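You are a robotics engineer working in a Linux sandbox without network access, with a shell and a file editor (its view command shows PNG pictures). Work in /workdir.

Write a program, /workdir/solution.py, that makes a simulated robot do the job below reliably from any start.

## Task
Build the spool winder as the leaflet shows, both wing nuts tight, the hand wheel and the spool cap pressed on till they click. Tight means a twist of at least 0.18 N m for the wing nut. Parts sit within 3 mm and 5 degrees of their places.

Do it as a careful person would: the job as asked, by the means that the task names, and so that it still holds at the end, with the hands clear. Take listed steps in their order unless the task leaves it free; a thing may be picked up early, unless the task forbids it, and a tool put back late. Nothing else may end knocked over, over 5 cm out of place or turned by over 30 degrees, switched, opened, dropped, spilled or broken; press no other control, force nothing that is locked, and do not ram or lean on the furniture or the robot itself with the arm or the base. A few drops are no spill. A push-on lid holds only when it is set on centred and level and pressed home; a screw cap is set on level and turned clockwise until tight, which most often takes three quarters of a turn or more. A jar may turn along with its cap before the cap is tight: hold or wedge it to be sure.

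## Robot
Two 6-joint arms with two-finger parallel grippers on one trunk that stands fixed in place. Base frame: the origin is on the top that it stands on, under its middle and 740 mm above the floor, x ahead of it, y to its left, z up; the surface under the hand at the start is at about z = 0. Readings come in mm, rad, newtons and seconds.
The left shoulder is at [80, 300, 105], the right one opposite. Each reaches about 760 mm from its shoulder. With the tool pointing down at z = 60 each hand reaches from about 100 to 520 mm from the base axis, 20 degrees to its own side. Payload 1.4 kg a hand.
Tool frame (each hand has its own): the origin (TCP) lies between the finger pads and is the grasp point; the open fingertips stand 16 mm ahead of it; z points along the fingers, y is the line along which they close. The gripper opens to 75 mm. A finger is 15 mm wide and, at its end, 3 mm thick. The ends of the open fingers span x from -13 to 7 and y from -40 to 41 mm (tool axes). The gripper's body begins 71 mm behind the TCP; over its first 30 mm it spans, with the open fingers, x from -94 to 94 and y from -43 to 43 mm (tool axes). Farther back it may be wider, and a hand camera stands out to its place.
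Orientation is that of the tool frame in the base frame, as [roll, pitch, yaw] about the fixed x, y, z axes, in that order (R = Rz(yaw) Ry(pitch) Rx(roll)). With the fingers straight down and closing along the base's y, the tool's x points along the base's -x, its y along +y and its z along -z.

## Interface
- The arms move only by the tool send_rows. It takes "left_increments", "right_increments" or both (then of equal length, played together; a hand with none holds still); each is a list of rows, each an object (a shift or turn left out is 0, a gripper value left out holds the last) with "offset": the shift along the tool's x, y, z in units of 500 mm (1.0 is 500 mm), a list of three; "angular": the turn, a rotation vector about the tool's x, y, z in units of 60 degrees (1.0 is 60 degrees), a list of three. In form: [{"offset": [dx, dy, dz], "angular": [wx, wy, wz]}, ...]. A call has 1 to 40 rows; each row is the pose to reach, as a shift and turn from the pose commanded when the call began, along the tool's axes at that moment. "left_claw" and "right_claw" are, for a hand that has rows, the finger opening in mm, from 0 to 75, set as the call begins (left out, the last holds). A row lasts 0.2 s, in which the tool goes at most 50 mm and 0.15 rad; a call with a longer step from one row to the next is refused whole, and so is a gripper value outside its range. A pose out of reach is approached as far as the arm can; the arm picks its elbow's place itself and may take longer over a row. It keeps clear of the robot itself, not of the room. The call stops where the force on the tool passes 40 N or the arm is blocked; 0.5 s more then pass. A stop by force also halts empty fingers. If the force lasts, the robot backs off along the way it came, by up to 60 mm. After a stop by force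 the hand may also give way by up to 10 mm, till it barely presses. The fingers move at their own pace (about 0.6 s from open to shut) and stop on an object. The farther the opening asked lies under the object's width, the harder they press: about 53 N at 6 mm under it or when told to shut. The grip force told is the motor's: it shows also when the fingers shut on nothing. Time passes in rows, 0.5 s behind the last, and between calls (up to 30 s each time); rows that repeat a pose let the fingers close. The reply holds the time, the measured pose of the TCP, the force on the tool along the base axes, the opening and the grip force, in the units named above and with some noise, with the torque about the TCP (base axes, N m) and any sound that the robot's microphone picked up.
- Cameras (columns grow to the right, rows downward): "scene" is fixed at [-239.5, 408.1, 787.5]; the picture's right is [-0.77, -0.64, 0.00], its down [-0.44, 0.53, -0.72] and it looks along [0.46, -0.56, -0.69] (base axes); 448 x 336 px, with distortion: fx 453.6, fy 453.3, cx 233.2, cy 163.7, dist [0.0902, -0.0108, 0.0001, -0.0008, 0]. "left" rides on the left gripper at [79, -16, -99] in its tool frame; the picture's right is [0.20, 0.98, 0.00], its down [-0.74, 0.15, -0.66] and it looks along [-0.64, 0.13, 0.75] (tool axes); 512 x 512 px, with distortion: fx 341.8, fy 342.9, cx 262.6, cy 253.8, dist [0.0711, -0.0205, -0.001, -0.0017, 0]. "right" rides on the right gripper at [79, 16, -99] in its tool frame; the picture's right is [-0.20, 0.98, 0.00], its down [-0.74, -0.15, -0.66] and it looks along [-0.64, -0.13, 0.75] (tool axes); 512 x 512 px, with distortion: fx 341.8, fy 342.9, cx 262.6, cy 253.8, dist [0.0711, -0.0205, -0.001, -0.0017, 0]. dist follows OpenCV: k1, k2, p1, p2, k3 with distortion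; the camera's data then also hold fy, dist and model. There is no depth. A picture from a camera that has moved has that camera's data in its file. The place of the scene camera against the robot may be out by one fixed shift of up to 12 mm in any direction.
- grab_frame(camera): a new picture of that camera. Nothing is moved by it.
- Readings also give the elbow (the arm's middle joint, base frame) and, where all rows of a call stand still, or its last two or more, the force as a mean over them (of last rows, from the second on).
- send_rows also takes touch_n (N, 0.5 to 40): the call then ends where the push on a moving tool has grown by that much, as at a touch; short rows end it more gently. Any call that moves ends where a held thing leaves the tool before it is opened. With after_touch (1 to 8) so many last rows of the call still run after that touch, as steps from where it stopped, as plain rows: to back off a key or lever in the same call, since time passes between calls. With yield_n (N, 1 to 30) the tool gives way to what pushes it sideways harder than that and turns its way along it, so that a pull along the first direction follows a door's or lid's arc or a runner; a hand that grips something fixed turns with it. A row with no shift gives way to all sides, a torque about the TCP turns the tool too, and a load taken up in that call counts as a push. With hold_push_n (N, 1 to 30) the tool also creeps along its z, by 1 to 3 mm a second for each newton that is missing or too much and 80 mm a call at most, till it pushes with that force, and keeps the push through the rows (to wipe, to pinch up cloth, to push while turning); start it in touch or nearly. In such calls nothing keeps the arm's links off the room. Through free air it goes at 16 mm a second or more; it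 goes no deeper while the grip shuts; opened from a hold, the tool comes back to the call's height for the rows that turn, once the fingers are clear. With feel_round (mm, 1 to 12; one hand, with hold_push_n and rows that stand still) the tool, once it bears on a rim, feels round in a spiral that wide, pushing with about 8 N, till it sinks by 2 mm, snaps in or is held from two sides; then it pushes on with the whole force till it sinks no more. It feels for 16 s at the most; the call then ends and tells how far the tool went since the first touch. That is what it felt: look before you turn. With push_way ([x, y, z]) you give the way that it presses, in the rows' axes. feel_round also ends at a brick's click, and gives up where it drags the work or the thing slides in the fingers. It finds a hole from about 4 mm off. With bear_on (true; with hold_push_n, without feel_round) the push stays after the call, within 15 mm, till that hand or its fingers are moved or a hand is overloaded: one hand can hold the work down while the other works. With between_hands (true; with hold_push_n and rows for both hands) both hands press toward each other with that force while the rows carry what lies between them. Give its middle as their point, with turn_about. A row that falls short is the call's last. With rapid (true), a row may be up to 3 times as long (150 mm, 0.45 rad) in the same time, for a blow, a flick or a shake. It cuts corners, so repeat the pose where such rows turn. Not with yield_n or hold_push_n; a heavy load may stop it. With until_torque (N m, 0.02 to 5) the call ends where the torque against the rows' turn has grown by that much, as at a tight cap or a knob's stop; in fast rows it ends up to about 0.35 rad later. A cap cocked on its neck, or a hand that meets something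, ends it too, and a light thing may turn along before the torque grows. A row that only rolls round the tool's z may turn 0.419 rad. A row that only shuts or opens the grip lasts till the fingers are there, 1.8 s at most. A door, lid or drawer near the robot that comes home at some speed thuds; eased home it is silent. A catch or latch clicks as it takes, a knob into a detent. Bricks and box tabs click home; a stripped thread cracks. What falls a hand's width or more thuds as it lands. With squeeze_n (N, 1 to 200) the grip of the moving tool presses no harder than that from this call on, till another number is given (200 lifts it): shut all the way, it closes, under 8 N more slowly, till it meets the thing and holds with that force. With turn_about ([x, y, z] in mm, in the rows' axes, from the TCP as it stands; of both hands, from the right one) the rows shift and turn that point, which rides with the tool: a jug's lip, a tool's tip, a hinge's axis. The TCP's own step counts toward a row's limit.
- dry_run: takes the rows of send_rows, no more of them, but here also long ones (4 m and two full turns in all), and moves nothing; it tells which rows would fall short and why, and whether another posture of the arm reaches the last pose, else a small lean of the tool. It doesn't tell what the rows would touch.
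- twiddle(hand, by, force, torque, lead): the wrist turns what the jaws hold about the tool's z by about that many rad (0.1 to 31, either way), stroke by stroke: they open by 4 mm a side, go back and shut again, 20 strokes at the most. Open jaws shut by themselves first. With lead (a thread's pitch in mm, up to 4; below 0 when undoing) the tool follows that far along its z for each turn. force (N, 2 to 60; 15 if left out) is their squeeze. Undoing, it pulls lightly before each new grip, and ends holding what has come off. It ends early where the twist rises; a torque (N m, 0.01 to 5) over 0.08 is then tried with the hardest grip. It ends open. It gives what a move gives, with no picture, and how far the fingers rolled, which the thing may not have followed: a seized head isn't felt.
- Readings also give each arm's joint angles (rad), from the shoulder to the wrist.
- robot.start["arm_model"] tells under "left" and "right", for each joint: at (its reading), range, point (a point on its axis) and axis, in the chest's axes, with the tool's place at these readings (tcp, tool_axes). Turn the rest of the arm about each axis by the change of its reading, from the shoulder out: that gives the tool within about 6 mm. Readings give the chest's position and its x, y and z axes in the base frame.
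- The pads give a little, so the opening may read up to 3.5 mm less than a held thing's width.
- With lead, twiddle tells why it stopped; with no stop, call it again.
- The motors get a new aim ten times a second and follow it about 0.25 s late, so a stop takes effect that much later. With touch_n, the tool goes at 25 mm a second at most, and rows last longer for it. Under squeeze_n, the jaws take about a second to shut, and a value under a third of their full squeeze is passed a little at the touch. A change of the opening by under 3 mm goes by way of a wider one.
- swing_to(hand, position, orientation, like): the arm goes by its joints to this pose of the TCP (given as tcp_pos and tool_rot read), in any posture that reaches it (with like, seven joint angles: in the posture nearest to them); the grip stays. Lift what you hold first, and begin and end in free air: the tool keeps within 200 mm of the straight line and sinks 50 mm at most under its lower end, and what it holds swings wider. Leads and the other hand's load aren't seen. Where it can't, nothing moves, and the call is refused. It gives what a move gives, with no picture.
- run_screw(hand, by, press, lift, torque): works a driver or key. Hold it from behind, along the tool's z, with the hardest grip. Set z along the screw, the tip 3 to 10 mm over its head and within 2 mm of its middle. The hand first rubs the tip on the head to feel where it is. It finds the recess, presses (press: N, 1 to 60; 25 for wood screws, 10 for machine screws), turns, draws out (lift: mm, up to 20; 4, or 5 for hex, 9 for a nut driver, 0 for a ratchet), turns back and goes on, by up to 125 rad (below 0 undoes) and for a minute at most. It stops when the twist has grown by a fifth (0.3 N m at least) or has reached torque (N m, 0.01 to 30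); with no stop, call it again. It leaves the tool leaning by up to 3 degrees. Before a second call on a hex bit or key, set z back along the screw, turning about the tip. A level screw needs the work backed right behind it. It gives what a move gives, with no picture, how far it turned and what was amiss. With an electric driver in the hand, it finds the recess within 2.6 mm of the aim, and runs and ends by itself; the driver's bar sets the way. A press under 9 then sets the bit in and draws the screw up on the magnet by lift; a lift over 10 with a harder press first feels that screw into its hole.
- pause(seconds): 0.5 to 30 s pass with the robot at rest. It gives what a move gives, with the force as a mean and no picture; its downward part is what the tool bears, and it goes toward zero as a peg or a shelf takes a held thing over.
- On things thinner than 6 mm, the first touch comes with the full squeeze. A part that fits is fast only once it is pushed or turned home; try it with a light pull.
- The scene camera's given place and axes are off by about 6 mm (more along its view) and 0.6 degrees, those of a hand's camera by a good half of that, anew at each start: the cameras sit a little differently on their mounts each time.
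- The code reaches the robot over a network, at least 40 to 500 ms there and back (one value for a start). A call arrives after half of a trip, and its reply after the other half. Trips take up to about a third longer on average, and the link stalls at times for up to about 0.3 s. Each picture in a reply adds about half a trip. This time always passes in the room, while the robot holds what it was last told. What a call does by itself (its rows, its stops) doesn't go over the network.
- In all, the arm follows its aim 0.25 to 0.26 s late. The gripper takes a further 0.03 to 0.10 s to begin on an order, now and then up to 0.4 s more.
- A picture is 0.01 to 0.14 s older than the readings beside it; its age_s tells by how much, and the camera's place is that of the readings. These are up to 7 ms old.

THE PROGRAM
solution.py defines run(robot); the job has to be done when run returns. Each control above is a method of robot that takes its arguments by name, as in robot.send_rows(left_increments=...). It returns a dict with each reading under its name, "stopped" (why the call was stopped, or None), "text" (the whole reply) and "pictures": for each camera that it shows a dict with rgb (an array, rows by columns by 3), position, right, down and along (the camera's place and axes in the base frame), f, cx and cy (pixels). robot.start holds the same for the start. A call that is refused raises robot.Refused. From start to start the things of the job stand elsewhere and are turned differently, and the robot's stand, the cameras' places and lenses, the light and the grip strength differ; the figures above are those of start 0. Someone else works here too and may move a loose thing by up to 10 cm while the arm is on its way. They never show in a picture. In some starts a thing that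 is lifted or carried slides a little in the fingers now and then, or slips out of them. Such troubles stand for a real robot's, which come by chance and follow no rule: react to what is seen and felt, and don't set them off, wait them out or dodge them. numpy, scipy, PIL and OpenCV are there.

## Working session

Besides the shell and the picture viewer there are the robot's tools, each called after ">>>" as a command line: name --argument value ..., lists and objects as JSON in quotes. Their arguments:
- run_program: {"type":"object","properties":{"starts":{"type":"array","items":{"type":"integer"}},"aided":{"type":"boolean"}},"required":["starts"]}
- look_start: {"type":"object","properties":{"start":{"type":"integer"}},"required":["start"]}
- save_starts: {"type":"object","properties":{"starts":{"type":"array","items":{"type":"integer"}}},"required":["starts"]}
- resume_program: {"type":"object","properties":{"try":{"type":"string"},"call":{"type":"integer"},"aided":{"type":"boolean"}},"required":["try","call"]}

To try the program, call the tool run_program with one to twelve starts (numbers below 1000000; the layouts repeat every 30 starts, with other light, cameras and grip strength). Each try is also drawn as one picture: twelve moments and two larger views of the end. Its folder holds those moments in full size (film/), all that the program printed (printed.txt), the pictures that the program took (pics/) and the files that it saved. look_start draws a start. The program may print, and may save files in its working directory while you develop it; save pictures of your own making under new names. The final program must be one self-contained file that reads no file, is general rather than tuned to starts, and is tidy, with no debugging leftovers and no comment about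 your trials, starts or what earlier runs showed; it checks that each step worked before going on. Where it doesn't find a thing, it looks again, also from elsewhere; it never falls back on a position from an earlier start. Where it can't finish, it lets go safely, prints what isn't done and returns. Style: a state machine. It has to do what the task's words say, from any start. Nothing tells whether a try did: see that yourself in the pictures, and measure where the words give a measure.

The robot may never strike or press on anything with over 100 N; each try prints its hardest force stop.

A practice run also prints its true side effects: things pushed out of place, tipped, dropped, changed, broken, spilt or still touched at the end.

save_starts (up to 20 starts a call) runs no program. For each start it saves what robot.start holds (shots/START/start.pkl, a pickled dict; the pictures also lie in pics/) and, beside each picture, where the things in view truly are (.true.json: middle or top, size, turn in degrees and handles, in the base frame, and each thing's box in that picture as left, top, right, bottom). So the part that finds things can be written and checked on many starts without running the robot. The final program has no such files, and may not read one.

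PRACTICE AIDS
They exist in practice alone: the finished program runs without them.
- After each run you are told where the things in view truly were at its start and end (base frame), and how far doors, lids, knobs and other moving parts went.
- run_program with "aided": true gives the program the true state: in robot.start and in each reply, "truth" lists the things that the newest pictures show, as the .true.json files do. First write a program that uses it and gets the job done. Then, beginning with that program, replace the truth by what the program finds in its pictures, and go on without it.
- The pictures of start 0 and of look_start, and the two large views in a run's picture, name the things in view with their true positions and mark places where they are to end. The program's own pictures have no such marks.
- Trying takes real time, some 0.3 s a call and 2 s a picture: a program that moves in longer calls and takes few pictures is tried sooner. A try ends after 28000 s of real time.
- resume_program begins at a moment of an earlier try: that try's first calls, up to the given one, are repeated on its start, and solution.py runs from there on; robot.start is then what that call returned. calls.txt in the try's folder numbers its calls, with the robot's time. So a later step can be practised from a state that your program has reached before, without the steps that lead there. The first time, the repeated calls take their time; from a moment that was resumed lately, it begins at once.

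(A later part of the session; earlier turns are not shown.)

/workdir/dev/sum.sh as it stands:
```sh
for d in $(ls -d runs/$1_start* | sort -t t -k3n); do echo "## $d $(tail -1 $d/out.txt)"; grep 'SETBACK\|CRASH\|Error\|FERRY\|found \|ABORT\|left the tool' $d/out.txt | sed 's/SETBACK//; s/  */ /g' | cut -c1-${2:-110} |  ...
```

>>> run_program --starts '[6,10,11,3,4,12,13,15,17,19,20,23]' --aided true

```text
start 6: the program ran to its end; ended at 1750 s after 809 calls; force stops 0; side effects: none; picture: runs/027_start6/film.png
truly, at the start (base frame, mm): winder base middle [341.0, -338.0, 23.0], turned -84.0 degrees; crank gear middle [338.0, -87.0, 18.0], turned 67.0 degrees; small idler gear middle [238.0, -191.0, 8.0], turned 14.0 degrees; large idler gear middle [190.0, -38.0, 8.0], turned 93.0 degrees; spindle gear middle [417.0, -118.0, 33.0], turned -17.0 degrees; winder pillar middle [333.0, 35.0, 8.0], turned 4.0 degrees; winder bridge middle [474.0, -380.0, 4.0], turned -87.0 degrees; spool collar middle [475.0, -610.0, 4.0], turned 31.0 degrees; empty sample spool middle [91.0, -466.0, 13.0], turned 62.0 degrees; guide post middle [373.0, -672.0, 32.0], turned 91.0 degrees; guide roller middle [211.0, -355.0, 7.0], turned 47.0 degrees; wing nut middle [467.0, -185.0, 8.0], turned -90.0 degrees; wing nut middle [358.0, -9.0, 8.0], turned -57.0 degrees; hand wheel middle [390.0, -600.0, 21.0], turned -137.0 degrees; spool cap middle [122.0, -361.0, 7.0], turned 79.0 degrees; control board middle [363.0, 350.0, 31.0], turned -90.0 degrees
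truly, at the end (base frame, mm): winder base middle [342.0, -338.0, 23.0], turned -85.0 degrees; crank gear middle [355.0, -281.0, 32.0], turned 29.0 degrees; large idler gear middle [361.0, -355.0, 22.0], turned -29.0 degrees; winder bridge middle [360.0, -337.0, 34.0], turned -85.0 degrees; empty sample spool middle [364.0, -388.0, 59.0], turned 157.0 degrees; guide post middle [373.0, -672.0, 32.0], turned 91.0 degrees; wing nut middle [351.0, -237.0, 46.0], turned -148.0 degrees; hand wheel middle [355.0, -281.0, 61.0], turned -150.0 degrees; spool cap middle [122.0, -361.0, 7.0], turned 79.0 degrees; extruder driver middle [325.0, 500.0, 11.0], turned -70.0 degrees; axle holder middle [272.0, -583.0, 7.0], turned -92.0 degrees; board fan middle [410.0, 510.0, 5.0], turned -80.0 degrees; control board middle [363.0, 350.0, 31.0], turned -90.0 degrees; terminal block middle [255.0, 199.0, 17.0], turned -90.0 degrees; terminal block middle [255.0, 163.0, 17.0], turned -90.0 degrees; parts holder middle [255.0, 135.0, 7.0], turned -90.0 degrees
work_down: the axle does not go down
approach: the spool cap is not where it was
pick: the fingers came down on something
pick: the fingers came down on something
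recover: the arm fell short
pick: the arm fell short
pick: the fingers came down on something
pick: the fingers came down on something
pick: the fingers came down on something
pick: the fingers came down on something
left 3

start 10: the program ran to its end; ended at 1349 s after 658 calls; force stops 0; side effects: none; picture: runs/027_start10/film.png
truly, at the start (base frame, mm): winder base middle [345.0, -13.0, 23.0], turned 87.0 degrees; steel axle middle [251.0, -248.0, 21.0], turned -90.0 degrees; crank gear middle [196.0, 72.0, 18.0], turned -72.0 degrees; small idler gear middle [212.0, -57.0, 8.0], turned -159.0 degrees; large idler gear middle [188.0, 205.0, 8.0], turned 26.0 degrees; spindle gear middle [330.0, 348.0, 33.0], turned -101.0 degrees; winder pillar middle [272.0, 180.0, 8.0], turned -76.0 degrees; winder pillar middle [344.0, 146.0, 8.0], turned -3.0 degrees; winder bridge middle [453.0, -20.0, 4.0], turned 81.0 degrees; spool collar middle [534.0, -335.0, 4.0], turned 116.0 degrees; empty sample spool middle [435.0, -231.0, 13.0], turned -98.0 degrees; guide post middle [122.0, -77.0, 32.0], turned 98.0 degrees; guide roller middle [381.0, -330.0, 7.0], turned -26.0 degrees; wing nut middle [414.0, 260.0, 8.0], turned -54.0 degrees; wing nut middle [421.0, 185.0, 8.0], turned 38.0 degrees; hand wheel middle [331.0, -246.0, 21.0], turned 125.0 degrees
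truly, at the end (base frame, mm): winder base middle [340.0, -11.0, 23.0], turned 88.0 degrees; steel axle middle [322.0, -27.0, 21.0], turned -59.0 degrees; steel axle middle [323.0, 7.0, 21.0], turned -48.0 degrees; crank gear middle [320.0, -66.0, 32.0], turned -91.0 degrees; small idler gear middle [322.0, -27.0, 22.0], turned -135.0 degrees; large idler gear middle [323.0, 7.0, 22.0], turned -34.0 degrees; spindle gear middle [324.0, 41.0, 47.0], turned -164.0 degrees; winder pillar middle [327.0, 89.0, 22.0], turned -6.0 degrees; winder bridge middle [322.0, -10.0, 34.0], turned 88.0 degrees; spool collar middle [324.0, 41.0, 42.0], turned -172.0 degrees; empty sample spool middle [324.0, 42.0, 59.0], turned -55.0 degrees; guide post middle [378.0, -13.0, 36.0], turned 66.0 degrees; guide roller middle [378.0, -13.0, 58.0], turned 16.0 degrees; wing nut middle [318.0, -111.0, 46.0], turned -62.0 degrees; wing nut middle [326.0, 89.0, 46.0], turned -11.0 degrees; hand wheel middle [320.0, -66.0, 61.0], turned 179.0 degrees
work_down: the spool does not go down
The winder is built.
left 0

start 11: the program ran to its end; ended at 1425 s after 709 calls; force stops 0; side effects: none; picture: runs/027_start11/film.png
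truly, at the start (base frame, mm): winder base middle [341.0, -237.0, 23.0], turned -95.0 degrees; steel axle middle [255.0, -391.0, 21.0], turned -90.0 degrees; steel axle middle [255.0, -423.0, 21.0], turned -90.0 degrees; steel axle middle [255.0, -487.0, 21.0], turned -90.0 degrees; crank gear middle [210.0, -224.0, 18.0], turned 47.0 degrees; small idler gear middle [196.0, 50.0, 8.0], turned -86.0 degrees; large idler gear middle [210.0, -17.0, 8.0], turned -163.0 degrees; spindle gear middle [339.0, 23.0, 33.0], turned -126.0 degrees; winder pillar middle [414.0, 5.0, 8.0], turned 97.0 degrees; winder pillar middle [249.0, -155.0, 8.0], turned -121.0 degrees; winder bridge middle [450.0, -271.0, 4.0], turned -90.0 degrees; spool collar middle [322.0, -514.0, 4.0], turned -77.0 degrees; empty sample spool middle [360.0, -433.0, 13.0], turned -58.0 degrees; guide roller middle [206.0, -533.0, 7.0], turned -78.0 degrees; wing nut middle [145.0, 105.0, 8.0], turned 178.0 degrees; wing nut middle [320.0, 112.0, 8.0], turned 68.0 degrees
truly, at the end (base frame, mm): winder base middle [342.0, -237.0, 23.0], turned -95.0 degrees; crank gear middle [365.0, -184.0, 32.0], turned 70.0 degrees; small idler gear middle [362.0, -223.0, 22.0], turned -80.0 degrees; large idler gear middle [358.0, -257.0, 22.0], turned -171.0 degrees; winder bridge middle [359.0, -239.0, 34.0], turned -95.0 degrees; empty sample spool middle [355.0, -291.0, 59.0], turned -34.0 degrees; guide post middle [304.0, -234.0, 36.0], turned 47.0 degrees; guide roller middle [304.0, -234.0, 58.0], turned -7.0 degrees; wing nut middle [369.0, -139.0, 46.0], turned 47.0 degrees; hand wheel middle [365.0, -184.0, 61.0], turned 71.0 degrees; spool cap middle [355.0, -291.0, 79.0], turned -32.0 degrees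; axle holder middle [255.0, -453.0, 7.0], turned -90.0 degrees; hex spacer middle [140.0, -685.0, 5.0], turned -39.0 degrees; terminal block middle [255.0, 299.0, 17.0], turned -90.0 degrees; control board middle [363.0, 450.0, 31.0], turned -90.0 degrees; terminal block middle [255.0, 263.0, 17.0], turned -90.0 degrees
pick: the hand would meet the robot's own body
pick: the hand would meet the robot's own body
pick: the hand would meet the robot's own body
pick: the hand would meet the robot's own body
carry: the hand would meet the robot's own body
carry: the hand would meet the robot's own body
The winder is built.
left 0

start 3: the program ran to its end; ended at 1976 s after 1057 calls; force stops 0; side effects: ph spacer1 was pushed out of place; ph spacer1 is still touched; picture: runs/027_start3/film.png
truly, at the start (base frame, mm): winder base middle [315.0, -222.0, 23.0], turned -88.0 degrees; steel axle middle [247.0, -476.0, 21.0], turned -86.0 degrees; steel axle middle [250.0, -508.0, 21.0], turned -86.0 degrees; crank gear middle [325.0, 21.0, 18.0], turned 29.0 degrees; small idler gear middle [211.0, -228.0, 8.0], turned 95.0 degrees; large idler gear middle [415.0, -22.0, 8.0], turned 78.0 degrees; spindle gear middle [101.0, 106.0, 33.0], turned 55.0 degrees; winder pillar middle [163.0, -193.0, 8.0], turned 112.0 degrees; winder pillar middle [144.0, -46.0, 8.0], turned -170.0 degrees; winder bridge middle [431.0, -210.0, 4.0], turned -89.0 degrees; spool collar middle [503.0, -520.0, 4.0], turned -141.0 degrees; empty sample spool middle [206.0, -320.0, 13.0], turned -95.0 degrees; guide roller middle [318.0, -431.0, 7.0], turned -177.0 degrees; wing nut middle [83.0, -7.0, 8.0], turned 15.0 degrees; wing nut middle [347.0, 127.0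, 8.0], turned 180.0 degrees; hand wheel middle [152.0, -418.0, 21.0], turned -41.0 degrees
truly, at the end (base frame, mm): winder base middle [315.0, -222.0, 23.0], turned -88.0 degrees; crank gear middle [331.0, -166.0, 32.0], turned 15.0 degrees; large idler gear middle [333.0, -239.0, 22.0], turned 94.0 degrees; spindle gear middle [335.0, -273.0, 47.0], turned -49.0 degrees; winder bridge middle [332.0, -221.0, 34.0], turned -88.0 degrees; empty sample spool middle [206.0, -320.0, 13.0], turned -95.0 degrees; guide post middle [82.0, -437.0, 32.0], turned 9.0 degrees; guide roller middle [318.0, -431.0, 7.0], turned -177.0 degrees; wing nut middle [83.0, -7.0, 8.0], turned 15.0 degrees; wing nut middle [311.0, -127.0, 20.0], turned 116.0 degrees; hand wheel middle [152.0, -418.0, 21.0], turned -41.0 degrees; spool cap middle [376.0, -425.0, 7.0], turned 120.0 degrees; round spacer middle [329.0, -122.0, 48.0], turned 151.0 degrees; axis driver middle [260.0, 600.0, 11.0], turned -82.0 degrees; extruder driver middle [255.0, 655.0, 11.0], turned 82.0 degrees; spool winder leaflet middle [605.0, -223.0, 133.0], turned -91.0 degrees
regrip: the wing nut is not on its seat
regrip: the fingers missed the wing nut
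regrip: the wing nut is not on its seat
search: the wing nut is nowhere to be seen
search: the wing nut is nowhere to be seen
search: the wing nut is nowhere to be seen
search: the wing nut is nowhere to be seen
start_thread: the wing nut is beside its stud
start_thread: the wing nut is beside its stud
left 8

start 4: the program ran to its end; ended at 1604 s after 767 calls; force stops 0; side effects: none; picture: runs/027_start4/film.png
truly, at the start (base frame, mm): winder base middle [321.0, -219.0, 23.0], turned -90.0 degrees; steel axle middle [261.0, -486.0, 21.0], turned -88.0 degrees; crank gear middle [136.0, -26.0, 18.0], turned -173.0 degrees; small idler gear middle [354.0, -20.0, 8.0], turned -78.0 degrees; large idler gear middle [151.0, -230.0, 8.0], turned 133.0 degrees; spindle gear middle [136.0, -150.0, 33.0], turned 44.0 degrees; winder pillar middle [136.0, 129.0, 8.0], turned 139.0 degrees; winder pillar middle [236.0, -142.0, 8.0], turned -94.0 degrees; winder bridge middle [423.0, -163.0, 4.0], turned -93.0 degrees; spool collar middle [424.0, -482.0, 4.0], turned -53.0 degrees; guide post middle [232.0, -253.0, 32.0], turned -73.0 degrees; guide roller middle [387.0, -542.0, 7.0], turned -39.0 degrees; wing nut middle [413.0, -10.0, 8.0], turned -84.0 degrees; wing nut middle [407.0, 108.0, 8.0], turned 73.0 degrees; hand wheel middle [423.0, -384.0, 21.0], turned -75.0 degrees; spool cap middle [623.0, -521.0, 7.0], turned 26.0 degrees
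truly, at the end (base frame, mm): winder base middle [319.0, -220.0, 23.0], turned -91.0 degrees; crank gear middle [337.0, -164.0, 32.0], turned 142.0 degrees; small idler gear middle [337.0, -205.0, 22.0], turned -46.0 degrees; large idler gear middle [336.0, -238.0, 22.0], turned -169.0 degrees; winder pillar middle [338.0, -121.0, 22.0], turned -76.0 degrees; winder bridge middle [336.0, -221.0, 34.0], turned -91.0 degrees; empty sample spool middle [336.0, -272.0, 59.0], turned -148.0 degrees; guide post middle [280.0, -220.0, 36.0], turned -59.0 degrees; guide roller middle [280.0, -220.0, 58.0], turned 5.0 degrees; wing nut middle [337.0, -120.0, 46.0], turned -124.0 degrees; wing nut middle [336.0, -320.0, 46.0], turned -166.0 degrees; hand wheel middle [337.0, -164.0, 61.0], turned -37.0 degrees; spool cap middle [336.0, -272.0, 79.0], turned 26.0 degrees; axle holder middle [259.0, -454.0, 7.0], turned -88.0 degrees; hex spacer middle [140.0, -685.0, 5.0], turned -39.0 degrees; control board middle [363.0, 450.0, 31.0], turned -90.0 degrees
approach: the wing nut is not where it was
choose: there is no way to take the spool cap to its seat
The winder is built.
left 0

start 12: the program ran to its end; ended at 1515 s after 750 calls; force stops 0; side effects: none; picture: runs/027_start12/film.png
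truly, at the start (base frame, mm): winder base middle [334.0, -5.0, 23.0], turned -96.0 degrees; steel axle middle [152.0, -138.0, 21.0], turned -90.0 degrees; steel axle middle [151.0, -170.0, 21.0], turned -90.0 degrees; steel axle middle [151.0, -202.0, 21.0], turned -90.0 degrees; steel axle middle [151.0, -234.0, 21.0], turned -90.0 degrees; crank gear middle [394.0, 170.0, 18.0], turned 162.0 degrees; small idler gear middle [149.0, 221.0, 8.0], turned -76.0 degrees; large idler gear middle [223.0, 123.0, 8.0], turned -85.0 degrees; winder pillar middle [356.0, 361.0, 8.0], turned 87.0 degrees; winder pillar middle [144.0, 37.0, 8.0], turned 155.0 degrees; winder bridge middle [452.0, -1.0, 4.0], turned -94.0 degrees; spool collar middle [229.0, -97.0, 4.0], turned 84.0 degrees; empty sample spool middle [437.0, -256.0, 13.0], turned -111.0 degrees; guide post middle [159.0, -348.0, 32.0], turned -51.0 degrees; guide roller middle [540.0, -290.0, 7.0], turned -36.0 degrees; wing nut middle [372.0, 284.0, 8.0], turned -165.0 degrees
truly, at the end (base frame, mm): winder base middle [329.0, -4.0, 23.0], turned -99.0 degrees; steel axle middle [349.0, 9.0, 21.0], turned -87.0 degrees; steel axle middle [344.0, -25.0, 21.0], turned -63.0 degrees; crank gear middle [355.0, 48.0, 32.0], turned 153.0 degrees; small idler gear middle [349.0, 9.0, 22.0], turned -144.0 degrees; large idler gear middle [344.0, -25.0, 22.0], turned -93.0 degrees; spindle gear middle [339.0, -58.0, 47.0], turned 110.0 degrees; winder pillar middle [331.0, -106.0, 22.0], turned 20.0 degrees; winder pillar middle [362.0, 92.0, 22.0], turned 167.0 degrees; winder bridge middle [347.0, -7.0, 34.0], turned -99.0 degrees; spool collar middle [338.0, -59.0, 42.0], turned 121.0 degrees; empty sample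 spool middle [338.0, -59.0, 59.0], turned -75.0 degrees; guide post middle [291.0, 1.0, 36.0], turned 137.0 degrees; guide roller middle [291.0, 1.0, 58.0], turned 15.0 degrees; wing nut middle [362.0, 92.0, 46.0], turned 164.0 degrees; wing nut middle [332.0, -106.0, 46.0], turned -65.0 degrees
carry: the hand would meet the robot's own body
The winder is built.
left 0

start 13: the program ran to its end; ended at 1710 s after 887 calls; force stops 0; side effects: none; picture: runs/027_start13/film.png
truly, at the start (base frame, mm): winder base middle [237.0, -24.0, 23.0], turned -166.0 degrees; steel axle middle [242.0, -179.0, 21.0], turned -87.0 degrees; steel axle middle [243.0, -211.0, 21.0], turned -87.0 degrees; steel axle middle [245.0, -243.0, 21.0], turned -87.0 degrees; steel axle middle [247.0, -275.0, 21.0], turned -87.0 degrees; crank gear middle [362.0, 118.0, 18.0], turned -72.0 degrees; small idler gear middle [427.0, 211.0, 8.0], turned -30.0 degrees; spindle gear middle [126.0, 182.0, 33.0], turned 89.0 degrees; winder pillar middle [392.0, 326.0, 8.0], turned -116.0 degrees; winder pillar middle [453.0, 16.0, 8.0], turned 2.0 degrees; winder bridge middle [408.0, -59.0, 4.0], turned 91.0 degrees; spool collar middle [114.0, -164.0, 4.0], turned -135.0 degrees; empty sample spool middle [436.0, -340.0, 13.0], turned 152.0 degrees; guide post middle [475.0, -101.0, 32.0], turned 145.0 degrees; guide roller middle [298.0, -306.0, 7.0], turned 109.0 degrees; wing nut middle [273.0, 130.0, 8.0], turned -21.0 degrees
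truly, at the end (base frame, mm): winder base middle [237.0, -24.0, 23.0], turned -166.0 degrees; steel axle middle [295.0, -28.0, 21.0], turned -61.0 degrees; steel axle middle [256.0, -38.0, 21.0], turned -62.0 degrees; steel axle middle [223.0, -46.0, 21.0], turned -31.0 degrees; steel axle middle [152.0, -73.0, 18.0], turned 10.0 degrees; crank gear middle [362.0, 118.0, 18.0], turned -72.0 degrees; small idler gear middle [427.0, 211.0, 8.0], turned -30.0 degrees; winder pillar middle [392.0, 326.0, 8.0], turned -116.0 degrees; winder pillar middle [453.0, 16.0, 8.0], turned 2.0 degrees; winder bridge middle [408.0, -59.0, 4.0], turned 91.0 degrees; spool collar middle [114.0, -164.0, 4.0], turned -135.0 degrees; empty sample spool middle [436.0, -340.0, 13.0], turned 152.0 degrees; guide post middle [475.0, -101.0, 32.0], turned 145.0 degrees; guide roller middle [298.0, -306.0, 7.0], turned 109.0 degrees; wing nut middle [132.0, 101.0, 8.0], turned 141.0 degrees; hand wheel middle [432.0, -233.0, 21.0], turned -153.0 degrees
carry: stopped in row 19 (right hand): the held thing left the tool; the commanded pose is now the measured one
verify: the axle is not on its seat
verify: the axle is not on its seat
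verify: the axle is not on its seat
search: the axle is nowhere to be seen
search: the axle is nowhere to be seen
search: the axle is nowhere to be seen
search: the axle is nowhere to be seen
search: the axle is nowhere to be seen
left 16

start 15: the program ran to its end; ended at 1902 s after 954 calls; force stops 0; side effects: none; picture: runs/027_start15/film.png
truly, at the start (base frame, mm): winder base middle [344.0, 5.0, 23.0], turned -92.0 degrees; steel axle middle [234.0, -193.0, 21.0], turned -90.0 degrees; steel axle middle [235.0, -225.0, 21.0], turned -90.0 degrees; steel axle middle [235.0, -257.0, 21.0], turned -90.0 degrees; steel axle middle [235.0, -289.0, 21.0], turned -90.0 degrees; crank gear middle [109.0, 152.0, 18.0], turned 148.0 degrees; small idler gear middle [320.0, 205.0, 8.0], turned -140.0 degrees; large idler gear middle [233.0, 46.0, 8.0], turned -60.0 degrees; spindle gear middle [167.0, 38.0, 33.0], turned 107.0 degrees; winder pillar middle [430.0, 284.0, 8.0], turned 129.0 degrees; winder pillar middle [403.0, 209.0, 8.0], turned -58.0 degrees; spool collar middle [145.0, -34.0, 4.0], turned 172.0 degrees; empty sample spool middle [417.0, -257.0, 13.0], turned -118.0 degrees; guide post middle [296.0, -176.0, 32.0], turned 120.0 degrees; guide roller middle [336.0, -237.0, 7.0], turned 129.0 degrees; wing nut middle [383.0, 278.0, 8.0], turned 22.0 degrees
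truly, at the end (base frame, mm): winder base middle [341.0, 6.0, 23.0], turned -91.0 degrees; steel axle middle [359.0, 21.0, 21.0], turned -58.0 degrees; crank gear middle [361.0, 61.0, 32.0], turned 165.0 degrees; small idler gear middle [359.0, 21.0, 22.0], turned 163.0 degrees; large idler gear middle [359.0, -12.0, 22.0], turned -60.0 degrees; spindle gear middle [358.0, -46.0, 47.0], turned 81.0 degrees; winder pillar middle [362.0, 106.0, 22.0], turned -105.0 degrees; winder bridge middle [359.0, 5.0, 34.0], turned -92.0 degrees; spool collar middle [358.0, -47.0, 42.0], turned 171.0 degrees; empty sample spool middle [358.0, -46.0, 59.0], turned -75.0 degrees; guide roller middle [303.0, 6.0, 58.0], turned 173.0 degrees; wing nut middle [357.0, -95.0, 46.0], turned -65.0 degrees; wing nut middle [361.0, 105.0, 46.0], turned -10.0 degrees; hand wheel middle [361.0, 61.0, 61.0], turned 75.0 degrees; spool cap middle [358.0, -46.0, 79.0], turned -82.0 degrees; hex spacer middle [140.0, -485.0, 5.0], turned -39.0 degrees
work_down: the axle does not go down
work_down: the axle does not go down
carry: stopped in row 9 (right hand): the held thing left the tool; the commanded pose is now the measured one
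pick: the arm fell short
pick: the arm fell short
approach: the axle is not where it was
work_down: the axle does not go down
The winder is built.
left 0

start 17: the program ran to its end; ended at 1406 s after 711 calls; force stops 0; side effects: none; picture: runs/027_start17/film.png
truly, at the start (base frame, mm): winder base middle [321.0, -310.0, 23.0], turned -79.0 degrees; steel axle middle [257.0, -514.0, 21.0], turned -92.0 degrees; steel axle middle [256.0, -546.0, 21.0], turned -92.0 degrees; steel axle middle [255.0, -578.0, 21.0], turned -92.0 degrees; crank gear middle [184.0, -260.0, 18.0], turned 46.0 degrees; small idler gear middle [271.0, -124.0, 8.0], turned -161.0 degrees; large idler gear middle [366.0, 30.0, 8.0], turned 77.0 degrees; spindle gear middle [142.0, -118.0, 33.0], turned -73.0 degrees; winder pillar middle [444.0, -192.0, 8.0], turned -28.0 degrees; winder pillar middle [320.0, -94.0, 8.0], turned -98.0 degrees; winder bridge middle [468.0, -371.0, 4.0], turned -85.0 degrees; spool collar middle [360.0, -644.0, 4.0], turned -85.0 degrees; empty sample spool middle [454.0, -540.0, 13.0], turned -92.0 degrees; guide post middle [116.0, -554.0, 32.0], turned -43.0 degrees; guide roller middle [414.0, -635.0, 7.0], turned -6.0 degrees; wing nut middle [422.0, -62.0, 8.0], turned 99.0 degrees
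truly, at the end (base frame, mm): winder base middle [321.0, -311.0, 23.0], turned -80.0 degrees; crank gear middle [329.0, -253.0, 32.0], turned 73.0 degrees; large idler gear middle [342.0, -326.0, 22.0], turned -4.0 degrees; winder bridge middle [338.0, -308.0, 34.0], turned -80.0 degrees; empty sample spool middle [348.0, -359.0, 59.0], turned -66.0 degrees; guide post middle [283.0, -318.0, 36.0], turned 12.0 degrees; guide roller middle [283.0, -318.0, 58.0], turned 34.0 degrees; wing nut middle [321.0, -210.0, 46.0], turned 31.0 degrees; hand wheel middle [329.0, -253.0, 61.0], turned 164.0 degrees; spool cap middle [348.0, -359.0, 79.0], turned 53.0 degrees; axis driver middle [260.0, 500.0, 11.0], turned -82.0 degrees; extruder driver middle [255.0, 555.0, 11.0], turned 82.0 degrees; axle holder middle [255.0, -545.0, 7.0], turned -92.0 degrees; extruder driver middle [325.0, 500.0, 11.0], turned -70.0 degrees; axis driver middle [320.0, 555.0, 11.0], turned -90.0 degrees; control board middle [363.0, 350.0, 31.0], turned -90.0 degrees
The winder is built.
left 0

start 19: the program ran to its end; ended at 1821 s after 971 calls; force stops 0; side effects: none; picture: runs/027_start19/film.png
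truly, at the start (base frame, mm): winder base middle [186.0, -43.0, 23.0], turned -174.0 degrees; crank gear middle [365.0, 83.0, 18.0], turned -178.0 degrees; small idler gear middle [224.0, 234.0, 8.0], turned 9.0 degrees; large idler gear middle [275.0, 125.0, 8.0], turned -81.0 degrees; spindle gear middle [422.0, 318.0, 33.0], turned -6.0 degrees; winder pillar middle [303.0, 58.0, 8.0], turned 133.0 degrees; winder pillar middle [87.0, 67.0, 8.0], turned -29.0 degrees; winder bridge middle [375.0, -147.0, 4.0], turned -86.0 degrees; spool collar middle [447.0, -136.0, 4.0], turned 82.0 degrees; empty sample spool middle [344.0, -316.0, 13.0], turned -157.0 degrees; guide post middle [517.0, -321.0, 32.0], turned -126.0 degrees; guide roller middle [437.0, -264.0, 7.0], turned 164.0 degrees; wing nut middle [194.0, 77.0, 8.0], turned 98.0 degrees; wing nut middle [279.0, 193.0, 8.0], turned 161.0 degrees; hand wheel middle [141.0, -182.0, 21.0], turned -151.0 degrees; spool cap middle [481.0, -279.0, 7.0], turned -85.0 degrees
truly, at the end (base frame, mm): winder base middle [186.0, -48.0, 23.0], turned -173.0 degrees; steel axle middle [171.0, -68.0, 21.0], turned -50.0 degrees; crank gear middle [245.0, -59.0, 32.0], turned 156.0 degrees; small idler gear middle [205.0, -64.0, 22.0], turned 1.0 degrees; large idler gear middle [171.0, -68.0, 22.0], turned -69.0 degrees; spindle gear middle [137.0, -72.0, 47.0], turned -77.0 degrees; winder pillar middle [288.0, -53.0, 22.0], turned 109.0 degrees; winder bridge middle [189.0, -65.0, 34.0], turned -173.0 degrees; empty sample spool middle [137.0, -72.0, 59.0], turned -90.0 degrees; guide roller middle [182.0, -10.0, 58.0], turned -128.0 degrees; wing nut middle [288.0, -53.0, 46.0], turned 54.0 degrees; wing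 nut middle [89.0, -78.0, 46.0], turned 109.0 degrees; hand wheel middle [245.0, -59.0, 61.0], turned -114.0 degrees; spool cap middle [137.0, -72.0, 79.0], turned -33.0 degrees; hex spacer middle [140.0, -485.0, 5.0], turned -39.0 degrees; round spacer middle [115.0, -540.0, 5.0], turned -73.0 degrees
approach: the wing nut is not where it was
reach_back: the hand would meet the robot's own body
The winder is built.
left 0

start 20: the program ran to its end; ended at 1554 s after 792 calls; force stops 0; side effects: none; picture: runs/027_start20/film.png
truly, at the start (base frame, mm): winder base middle [327.0, -20.0, 23.0], turned -90.0 degrees; crank gear middle [368.0, 191.0, 18.0], turned -70.0 degrees; small idler gear middle [222.0, -11.0, 8.0], turned 45.0 degrees; large idler gear middle [144.0, 85.0, 8.0], turned -31.0 degrees; winder pillar middle [239.0, 80.0, 8.0], turned 123.0 degrees; winder pillar middle [154.0, 314.0, 8.0], turned -27.0 degrees; winder bridge middle [437.0, -30.0, 4.0], turned -81.0 degrees; spool collar middle [571.0, -330.0, 4.0], turned 61.0 degrees; empty sample spool middle [245.0, -286.0, 13.0], turned -45.0 degrees; guide post middle [447.0, -197.0, 32.0], turned 158.0 degrees; guide roller middle [230.0, -116.0, 7.0], turned -27.0 degrees; wing nut middle [444.0, 138.0, 8.0], turned -26.0 degrees; hand wheel middle [338.0, -238.0, 21.0], turned -64.0 degrees; spool cap middle [135.0, -350.0, 7.0], turned -7.0 degrees; fluted nut middle [400.0, 390.0, 6.0], turned -90.0 degrees; fluted nut middle [335.0, 400.0, 6.0], turned -90.0 degrees
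truly, at the end (base frame, mm): winder base middle [327.0, -19.0, 23.0], turned -90.0 degrees; steel axle middle [345.0, -3.0, 21.0], turned -44.0 degrees; steel axle middle [345.0, -37.0, 21.0], turned -81.0 degrees; crank gear middle [345.0, 37.0, 32.0], turned -98.0 degrees; small idler gear middle [345.0, -3.0, 22.0], turned 65.0 degrees; large idler gear middle [345.0, -37.0, 22.0], turned -48.0 degrees; spindle gear middle [345.0, -71.0, 47.0], turned 67.0 degrees; winder pillar middle [346.0, 81.0, 22.0], turned 108.0 degrees; winder bridge middle [345.0, -19.0, 34.0], turned -90.0 degrees; spool collar middle [345.0, -71.0, 42.0], turned 135.0 degrees; empty sample spool middle [345.0, -71.0, 59.0], turned 15.0 degrees; guide post middle [289.0, -19.0, 36.0], turned -173.0 degrees; guide roller middle [289.0, -18.0, 58.0], turned -28.0 degrees; wing nut middle [344.0, -119.0, 46.0], turned -120.0 degrees; wing nut middle [345.0, 81.0, 46.0], turned -33.0 degrees; hand wheel middle [345.0, 37.0, 61.0], turned -8.0 degrees
The winder is built.
left 0

start 23: the program ran to its end; ended at 1728 s after 812 calls; force stops 1, the hardest at 40 N; side effects: none; picture: runs/027_start23/film.png
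truly, at the start (base frame, mm): winder base middle [318.0, -222.0, 23.0], turned -96.0 degrees; steel axle middle [268.0, -422.0, 21.0], turned -76.0 degrees; steel axle middle [276.0, -453.0, 21.0], turned -76.0 degrees; steel axle middle [283.0, -484.0, 21.0], turned -76.0 degrees; crank gear middle [367.0, 8.0, 18.0], turned -23.0 degrees; small idler gear middle [264.0, 112.0, 8.0], turned 26.0 degrees; large idler gear middle [368.0, 93.0, 8.0], turned 33.0 degrees; spindle gear middle [297.0, -28.0, 33.0], turned -96.0 degrees; winder pillar middle [138.0, -5.0, 8.0], turned -91.0 degrees; winder pillar middle [113.0, -52.0, 8.0], turned 64.0 degrees; winder bridge middle [441.0, -239.0, 4.0], turned -103.0 degrees; spool collar middle [177.0, -462.0, 4.0], turned 35.0 degrees; empty sample spool middle [168.0, -374.0, 13.0], turned 54.0 degrees; guide post middle [151.0, -273.0, 32.0], turned -177.0 degrees; guide roller middle [357.0, -414.0, 7.0], turned 176.0 degrees; wing nut middle [431.0, 117.0, 8.0], turned -119.0 degrees
truly, at the end (base frame, mm): winder base middle [320.0, -222.0, 23.0], turned -96.0 degrees; crank gear middle [344.0, -169.0, 32.0], turned -48.0 degrees; large idler gear middle [336.0, -242.0, 22.0], turned 58.0 degrees; winder pillar middle [349.0, -125.0, 22.0], turned -103.0 degrees; winder bridge middle [338.0, -225.0, 34.0], turned -97.0 degrees; empty sample spool middle [332.0, -276.0, 59.0], turned 123.0 degrees; guide post middle [282.0, -218.0, 36.0], turned -64.0 degrees; guide roller middle [283.0, -218.0, 58.0], turned -145.0 degrees; wing nut middle [327.0, -324.0, 46.0], turned -162.0 degrees; wing nut middle [349.0, -125.0, 46.0], turned -138.0 degrees; hand wheel middle [344.0, -169.0, 61.0], turned -49.0 degrees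; spool cap middle [332.0, -276.0, 79.0], turned 126.0 degrees; axle holder middle [274.0, -453.0, 7.0], turned -76.0 degrees; hex spacer middle [140.0, -685.0, 5.0], turned -39.0 degrees; parts holder middle [255.0, 235.0, 7.0], turned -90.0 degrees; flat fuse middle [255.0, 195.0, 16.0], turned -90.0 degrees
pick: stopped in row 6 (right hand): the force on the tool passed its limit at 40 N (the readings are from after the stop); the commanded pose is now the measured one
approach: the pillar is not where it was
approach: the wing nut is not where it was
The winder is built.
left 0
```

```bash
cd /workdir; bash dev/sum.sh 027
```

```text
## runs/027_start3 1057  1976 END todo 8 cpu 384 wall 2636
 291 483 regrip the wing nut is not on its seat
 303 501 regrip the fingers missed the wing nut
 314 522 regrip the wing nut is not on its seat
 458 772 search the wing nut is nowhere to be seen
 598 1044 search the wing nut is nowhere to be seen
 738 1318 search the wing nut is nowhere to be seen
 878 1592 search the wing nut is nowhere to be seen
1018 1866 found wing nut [ 115. -741.5 0. ] lean 0 moved [-213.96 -619.77 -44.02]
1036 1937 start_thread the wing nut is beside its stud
1057 1976 start_thread the wing nut is beside its stud
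1057 1976 ABORT setbacks
## runs/027_start4  767  1604 END todo 0 cpu 84 wall 2866
 394 791 == wing nut right [407.5 106.5 0. ] lean 0 cost 6.6 tilt 26 26 turn 135 FERRY [350. -50.]
 398 800 approach the wing nut is not where it was
 422 848 found wing nut [405.15 107.15 0. ] lean 0 moved [-2.35 0.65 0. ]
 424 866 == wing nut left [405.15 107.15 0. ] lean 0 cost 7.0 tilt 10 10 turn -135 FERRY [350. -50.]
 653 1372 == spool cap right [ 623. -523. 0.] lean 0 cost 9.9 tilt 40 40 turn 76 FERRY [ 450. -450.]
 657 1386 choose there is no way to take the spool cap to its seat
 681 1434 found spool cap [ 621.9 -521.69 0. ] lean 0 moved [ 3.2 -2.3 0. ]
 682 1438 == spool cap right [ 621.9 -521.69 0. ] lean 0 cost 12.0 tilt 40 40 turn 76 FERRY [ 450. -450.]
## runs/027_start6  809  1750 END todo 3 cpu 117 wall 2845
 24 51 work_down the axle does not go down
 609 1428 == spool cap right [ 121.5 -361. 0. ] lean 0 cost 41.8 tilt -42 -42 turn -5 FERRY [ 200. -450.]
 614 1444 approach the spool cap is not where it was
 642 1488 found spool cap [ 123.2 -361.3 0. ] lean 0 moved [ 1.7 -0.3 0. ]
 643 1490 == spool cap right [ 123.2 -361.3 0. ] lean 0 cost 46.7 tilt -42 -42 turn -20 FERRY [ 200. -450.]
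 650 1509 pick the fingers came down on something
 661 1522 == spool cap right [ 124.14 -363.49 -0. ] lean 0 cost 54.2 tilt -42 -42 turn -5 FERRY [ 200. -450.]
 670 1543 pick the fingers came down on something
 676 1549 recover the arm fell short
 687 1561 == spool cap right [ 123.96 -364.81 -0. ] lean 0 cost 59.2 tilt -42 -42 turn -20 FERRY [ 200. -450.]
 696 1579 pick the arm fell short
 709 1591 == spool cap right [ 124.1 -363.88 -0. ] lean 0 cost 65.1 tilt -42 -42 turn 10 FERRY [ 200. -450.]
 718 1612 pick the fingers came down on something
 743 1641 == spool cap right [ 121.79 -361.57 -0. ] lean 0 cost 83.4 tilt -42 -42 turn -20 FERRY [ 200. -450.]
## runs/027_start10  658  1349 END todo 0 cpu 65 wall 2504
 571 1180 work_down the spool does not go down
## runs/027_start11  709  1425 END todo 0 cpu 98 wall 2574
 604 1253 pick the hand would meet the robot's own body
 617 1274 pick the hand would meet the robot's own body
 632 1294 pick the hand would meet the robot's own body
 646 1321 pick the hand would meet the robot's own body
 667 1352 carry the hand would meet the robot's own body
 670 1354 carry the hand would meet the robot's own body
## runs/027_start12  750  1515 END todo 0 cpu 97 wall 2796
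 710 1435 carry the hand would meet the robot's own body
## runs/027_start13  887  1709 END todo 16 cpu 147 wall 1844
 145 245 !! send_rows stopped in row 19 (right hand): the held thing left the tool; the commanded pose is now 
 145 245 carry stopped in row 19 (right hand): the held thing left the tool; the commanded pose is now the mea
 155 260 verify the axle is not on its seat
 164 274 verify the axle is not on its seat
 173 288 verify the axle is not on its seat
 319 574 search the axle is nowhere to be seen
 461 858 search the axle is nowhere to be seen
 603 1142 search the axle is nowhere to be seen
 745 1425 search the axle is nowhere to be seen
 887 1709 search the axle is nowhere to be seen
 887 1709 ABORT setbacks
## runs/027_start15  954  1902 END todo 0 cpu 189 wall 3207
 96 136 work_down the axle does not go down
 114 166 work_down the axle does not go down
 203 312 !! send_rows stopped in row 9 (right hand): the held thing left the tool; the commanded pose is now t
 203 312 carry stopped in row 9 (right hand): the held thing left the tool; the commanded pose is now the meas
 222 344 found axle [ 178.55 -291.49 3.9 ] lean 90 moved [-121.99 -66.26 -0.1 ]
 223 353 == axle right [ 178.55 -291.49 3.9 ] lean 90 cost 66.4 tilt -30 -30 turn -148 FERRY [ 308.5 -264.72]
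 228 371 == axle right [ 181.83 -285.98 3.9 ] lean 90 cost 55.3 tilt -30 -30 turn -148 FERRY [ 308.5 -264.72]
 237 393 pick the arm fell short
 248 403 == axle right [ 182.58 -286.56 3.9 ] lean 90 cost 63.5 tilt -30 -30 turn -148 FERRY [ 308.5 -264.72]
 257 424 pick the arm fell short
 268 434 == axle right [ 181.66 -286.47 3.9 ] lean 90 cost 81.1 tilt -30 -30 turn -148 FERRY [ 308.5 -264.72]
 307 505 found axle [ 305.55 -263.39 3.9 ] lean 90 moved [-2.95 1.33 0. ]
 308 514 == axle right [ 305.55 -263.39 3.9 ] lean 90 cost 5.2 tilt 46 -44 turn 47 FERRY [ 250. -150.]
 312 527 approach the axle is not where it was
## runs/027_start17  711  1406 END todo 0 cpu 89 wall 2653
## runs/027_start19  971  1820 END todo 0 cpu 139 wall 3171
 332 624 approach the wing nut is not where it was
 356 680 found wing nut [261.15 84.15 0. ] lean 0 moved [67.15 8.15 0. ]
 489 1034 == wing nut left [279. 192.5 0. ] lean 0 cost 6.5 tilt 10 10 turn -66 FERRY [200. 50.]
 546 1138 reach_back the hand would meet the robot's own body
## runs/027_start20  792  1554 END todo 0 cpu 124 wall 2813
 283 482 == pillar left [154. 313. 0.] lean 0 cost 10.8 tilt -10 -10 turn -15 FERRY [150. 100.]
 485 915 == wing nut left [159. 211. 0.] lean 0 cost 9.9 tilt -17 -17 turn 135 FERRY [200. 50.]
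 705 1390 == spool cap right [ 134. -350. 0.] lean 0 cost 15.0 tilt -36 -36 turn 76 FERRY [ 200. -250.]
## runs/027_start23  812  1728 END todo 0 cpu 114 wall 2987
 204 362 pick stopped in row 6 (right hand): the force on the tool passed its limit at 40 N (the readings are 
 288 526 approach the pillar is not where it was
 312 579 found pillar [136.5 11.5 0. ] lean 0 moved [23. 63. 0.]
 479 977 == wing nut right [432.5 116. 0. ] lean 0 cost 7.4 tilt 33 33 turn 97 FERRY [400. -50.]
 483 986 approach the wing nut is not where it was
 507 1038 found wing nut [432.15 115.65 0. ] lean 0 moved [-0.35 -0.35 0. ]
 509 1058 == wing nut left [432.15 115.65 0. ] lean 0 cost 14.8 tilt 18 18 turn 52 FERRY [400. -50.]
```

```bash
cd /workdir; ls; wc -l src/*.py; cat dev/sum.sh; cat dev/wrapper.py; cat dev/harness.py
```

```text
dev
pics
runs
shots
solution.py
src
start0
tmp
   180 src/a_geometry.py
   298 src/b_camera.py
   308 src/c_shapes.py
   245 src/d_finding.py
   177 src/e_arm.py
   137 src/f_room.py
   216 src/g_plan.py
   624 src/h_job.py
  2185 total
for d in $(ls -d runs/$1_start* | sort -t t -k3n); do echo "## $d $(tail -1 $d/out.txt)"; grep 'SETBACK\|CRASH\|Error\|FERRY\|found \|ABORT\|left the tool' $d/out.txt | sed 's/SETBACK//; s/  */ /g' | cut -c1-${2:-110} | head -${3:-14}; done
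import sys; sys.path.insert(0,'/workdir/dev')
import harness
def hook(b,st):
    if b.setbacks>8: raise SystemExit('setbacks')
    return st
def run(robot): harness.main(robot,cached=True,hook=hook,limit=70)
"""dev wrapper: logs, checkpoints, resume, cached surveys"""
import sys,os,pickle,traceback,time,copy,io,glob
sys.path.insert(0,'/workdir/dev')
import lib
from lib import *
cv2.setNumThreads(1)
KINDS={k.name:k for k in vars(lib).values() if isinstance(k,Kind)}
def fixkind(k): return KINDS.get(k.name,k) if k.name!='base' or len(k.solids)==len(BASE.solids) else k
class Proxy:
    def __init__(s,r): s.r=r;s.n=0;s.start=r.start;s.Refused=r.Refused;s.t=r.start['t'];s.truth=[];s.tbase=None
    def __getattr__(s,k):
        f=getattr(s.r,k)
        def g(**kw):
            if time.time()>s.end: raise SystemExit('wall limit')
            s.n+=1;o=f(**kw);s.t=o.get('t',s.t)
            if o.get('truth'):
                s.truth=o['truth'];s.tbase=next((t for t in s.truth if t['name']=='winder base'),s.tbase)
            extra=[l for l in o['text'].split('\n') if l and not l.startswith(('t:','left_','right_','chest')) and 'joints allow' not in l] if k not in('grab_frame','dry_run') else []
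            if extra or o['stopped']: lib.trace('  !!',k,o['stopped'],extra)
            return o
        return g
def dump(b):
    d=dict(b.__dict__);d.pop('robot',0);del d['troubles'];d['todo']=(len(b.todo),b.todo[0].turns if b.todo else None);d['arm']=b.arm.hand;d['arms']=[{k:v for k,v in a.__dict__.items() if k not in('robot','reply')} for a in b.arms]
    return {k:(('state',v.__name__) if hasattr(v,'__self__') else v) for k,v in d.items()}
def restore(b,d):
    d=dict(d)
    for a,s in zip(b.arms,d.pop('arms')): a.__dict__.update(s)
    if 'holding' not in d: d['holding']=True;d['todo']=(d['todo'],LEAFLET[-d['todo']].turns)
    b.__dict__.update({k:(getattr(b,v[1]) if isinstance(v,tuple) and v and isinstance(v[0],str) and v[0]=='state' else v) for k,v in d.items()})
    b.todo=list(LEAFLET[len(LEAFLET)-d['todo'][0]:]);b.arm=next(a for a in b.arms if a.hand==d['arm'])
    if b.todo and not b.todo[0].turns: b.todo[0]=replace(b.todo[0],turns=d['todo'][1])
    for x in b.room.bodies+[v for v in d.values() if isinstance(v,Body)]: x.kind=fixkind(x.kind)
def start_no(): return int(os.getcwd().split('start')[-1].split('_')[0])
def packed(view):
    v=copy.copy(view);v.rgb=cv2.imencode('.png',view.rgb)[1];v.clear=cv2.imencode('.png',view.clear)[1];return v
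def main(robot,cached=False,until=-1,hook=None,limit=40):
    out=open('out.txt','w',buffering=1);R=Proxy(robot);os.makedirs('k',exist_ok=True);cnt=[0];T0=time.time();R.end=T0+60*limit
    lib.trace=lambda *a:print('%4d %5.0f'%(R.n,R.t),*a,file=out)
    def keep(view,tag,*bodies):
        pickle.dump((packed(view),tag,len(LEAFLET)-len(b.todo),[Body(x.kind,x.frame) for x in bodies],R.n,R.truth),open('k/%03d.pkl'%cnt[0],'wb'));cnt[0]+=1
        if R.tbase and tag in('hand','seat','square','slipped'):
            B=upright(*R.tbase['centre'][:2],0,R.tbase['yaw']*DEG)@b.step.frame(0);kind=CRANK if tag=='square' else b.step.kind
            c=[t for t in R.truth if TN.get(t['name']) is kind]
            if c:
                t=min(c,key=lambda t:norm(np.array(t['centre'])-(bodies[0].place if bodies else view.tool[:3,3])))
                lib.trace('      TRUE',apply(inverse(B),(*t['centre'][:2],t['foot_top_z'][0])),'yaw',wrap(t['yaw']-R.tbase['yaw'],360),'tilt',t['tilt'],'| mine',apply(inverse(b.base.frame@b.step.frame(0)),bodies[0].place) if bodies else '')
    lib.keep=keep
    lib.keep_survey=lambda views,models:pickle.dump(([packed(v) for v in views],models),open('survey.pkl','wb'))
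    b=lib.Builder(R);b.robot=R;b.setbacks=0;state=b.survey;st=start_no()
    if robot.start['t']>1:
        c=[(round(abs(float(f.split('_t')[-1][:-4])-robot.start['t']),1),-os.path.getmtime(f),f) for f in glob.glob(f'/workdir/runs/*_start{st}/cp_*.pkl')+glob.glob(f'/workdir/runs/*_start{st}_*/cp_*.pkl')]
        f=min(c)[2];name,R.n,d=pickle.load(open(f,'rb'));restore(b,d);state=getattr(b,name);lib.trace('resumed',f,min(c)[0])
    elif cached and st<12:
        M=pickle.load(open('/workdir/tmp/models.pkl','rb'))[st];b.room=pickle.load(open(f'/workdir/tmp/R{st}.pkl','rb'))
        for x in b.room.bodies: x.kind=fixkind(x.kind)
        for a in b.arms: a.model=M[a.hand];a.swing(backward(a.hand,around(a.hand,*PARKED)))
        b.base=next(x for x in b.room.bodies if x.kind is BASE);state=b.choose
    try:
        while state and len(b.todo)>until:
            if b.room and state.__name__ in('choose','align','tighten','straddle','recover'): pickle.dump((state.__name__,R.n,dump(b)),open('cp_%02d_%s_c%d_t%.1f.pkl'%(len(LEAFLET)-len(b.todo),state.__name__,R.n,R.t),'wb'))
            if hook: state=hook(b,state)
            if state: state=b.advance(state)
    except SystemExit as e: lib.trace('ABORT',e)
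    except Exception: lib.trace('CRASH',traceback.format_exc())
    lib.trace('END todo',len(b.todo),'cpu %.0f wall %.0f'%(time.process_time(),time.time()-T0));print('left',len(b.todo))
```

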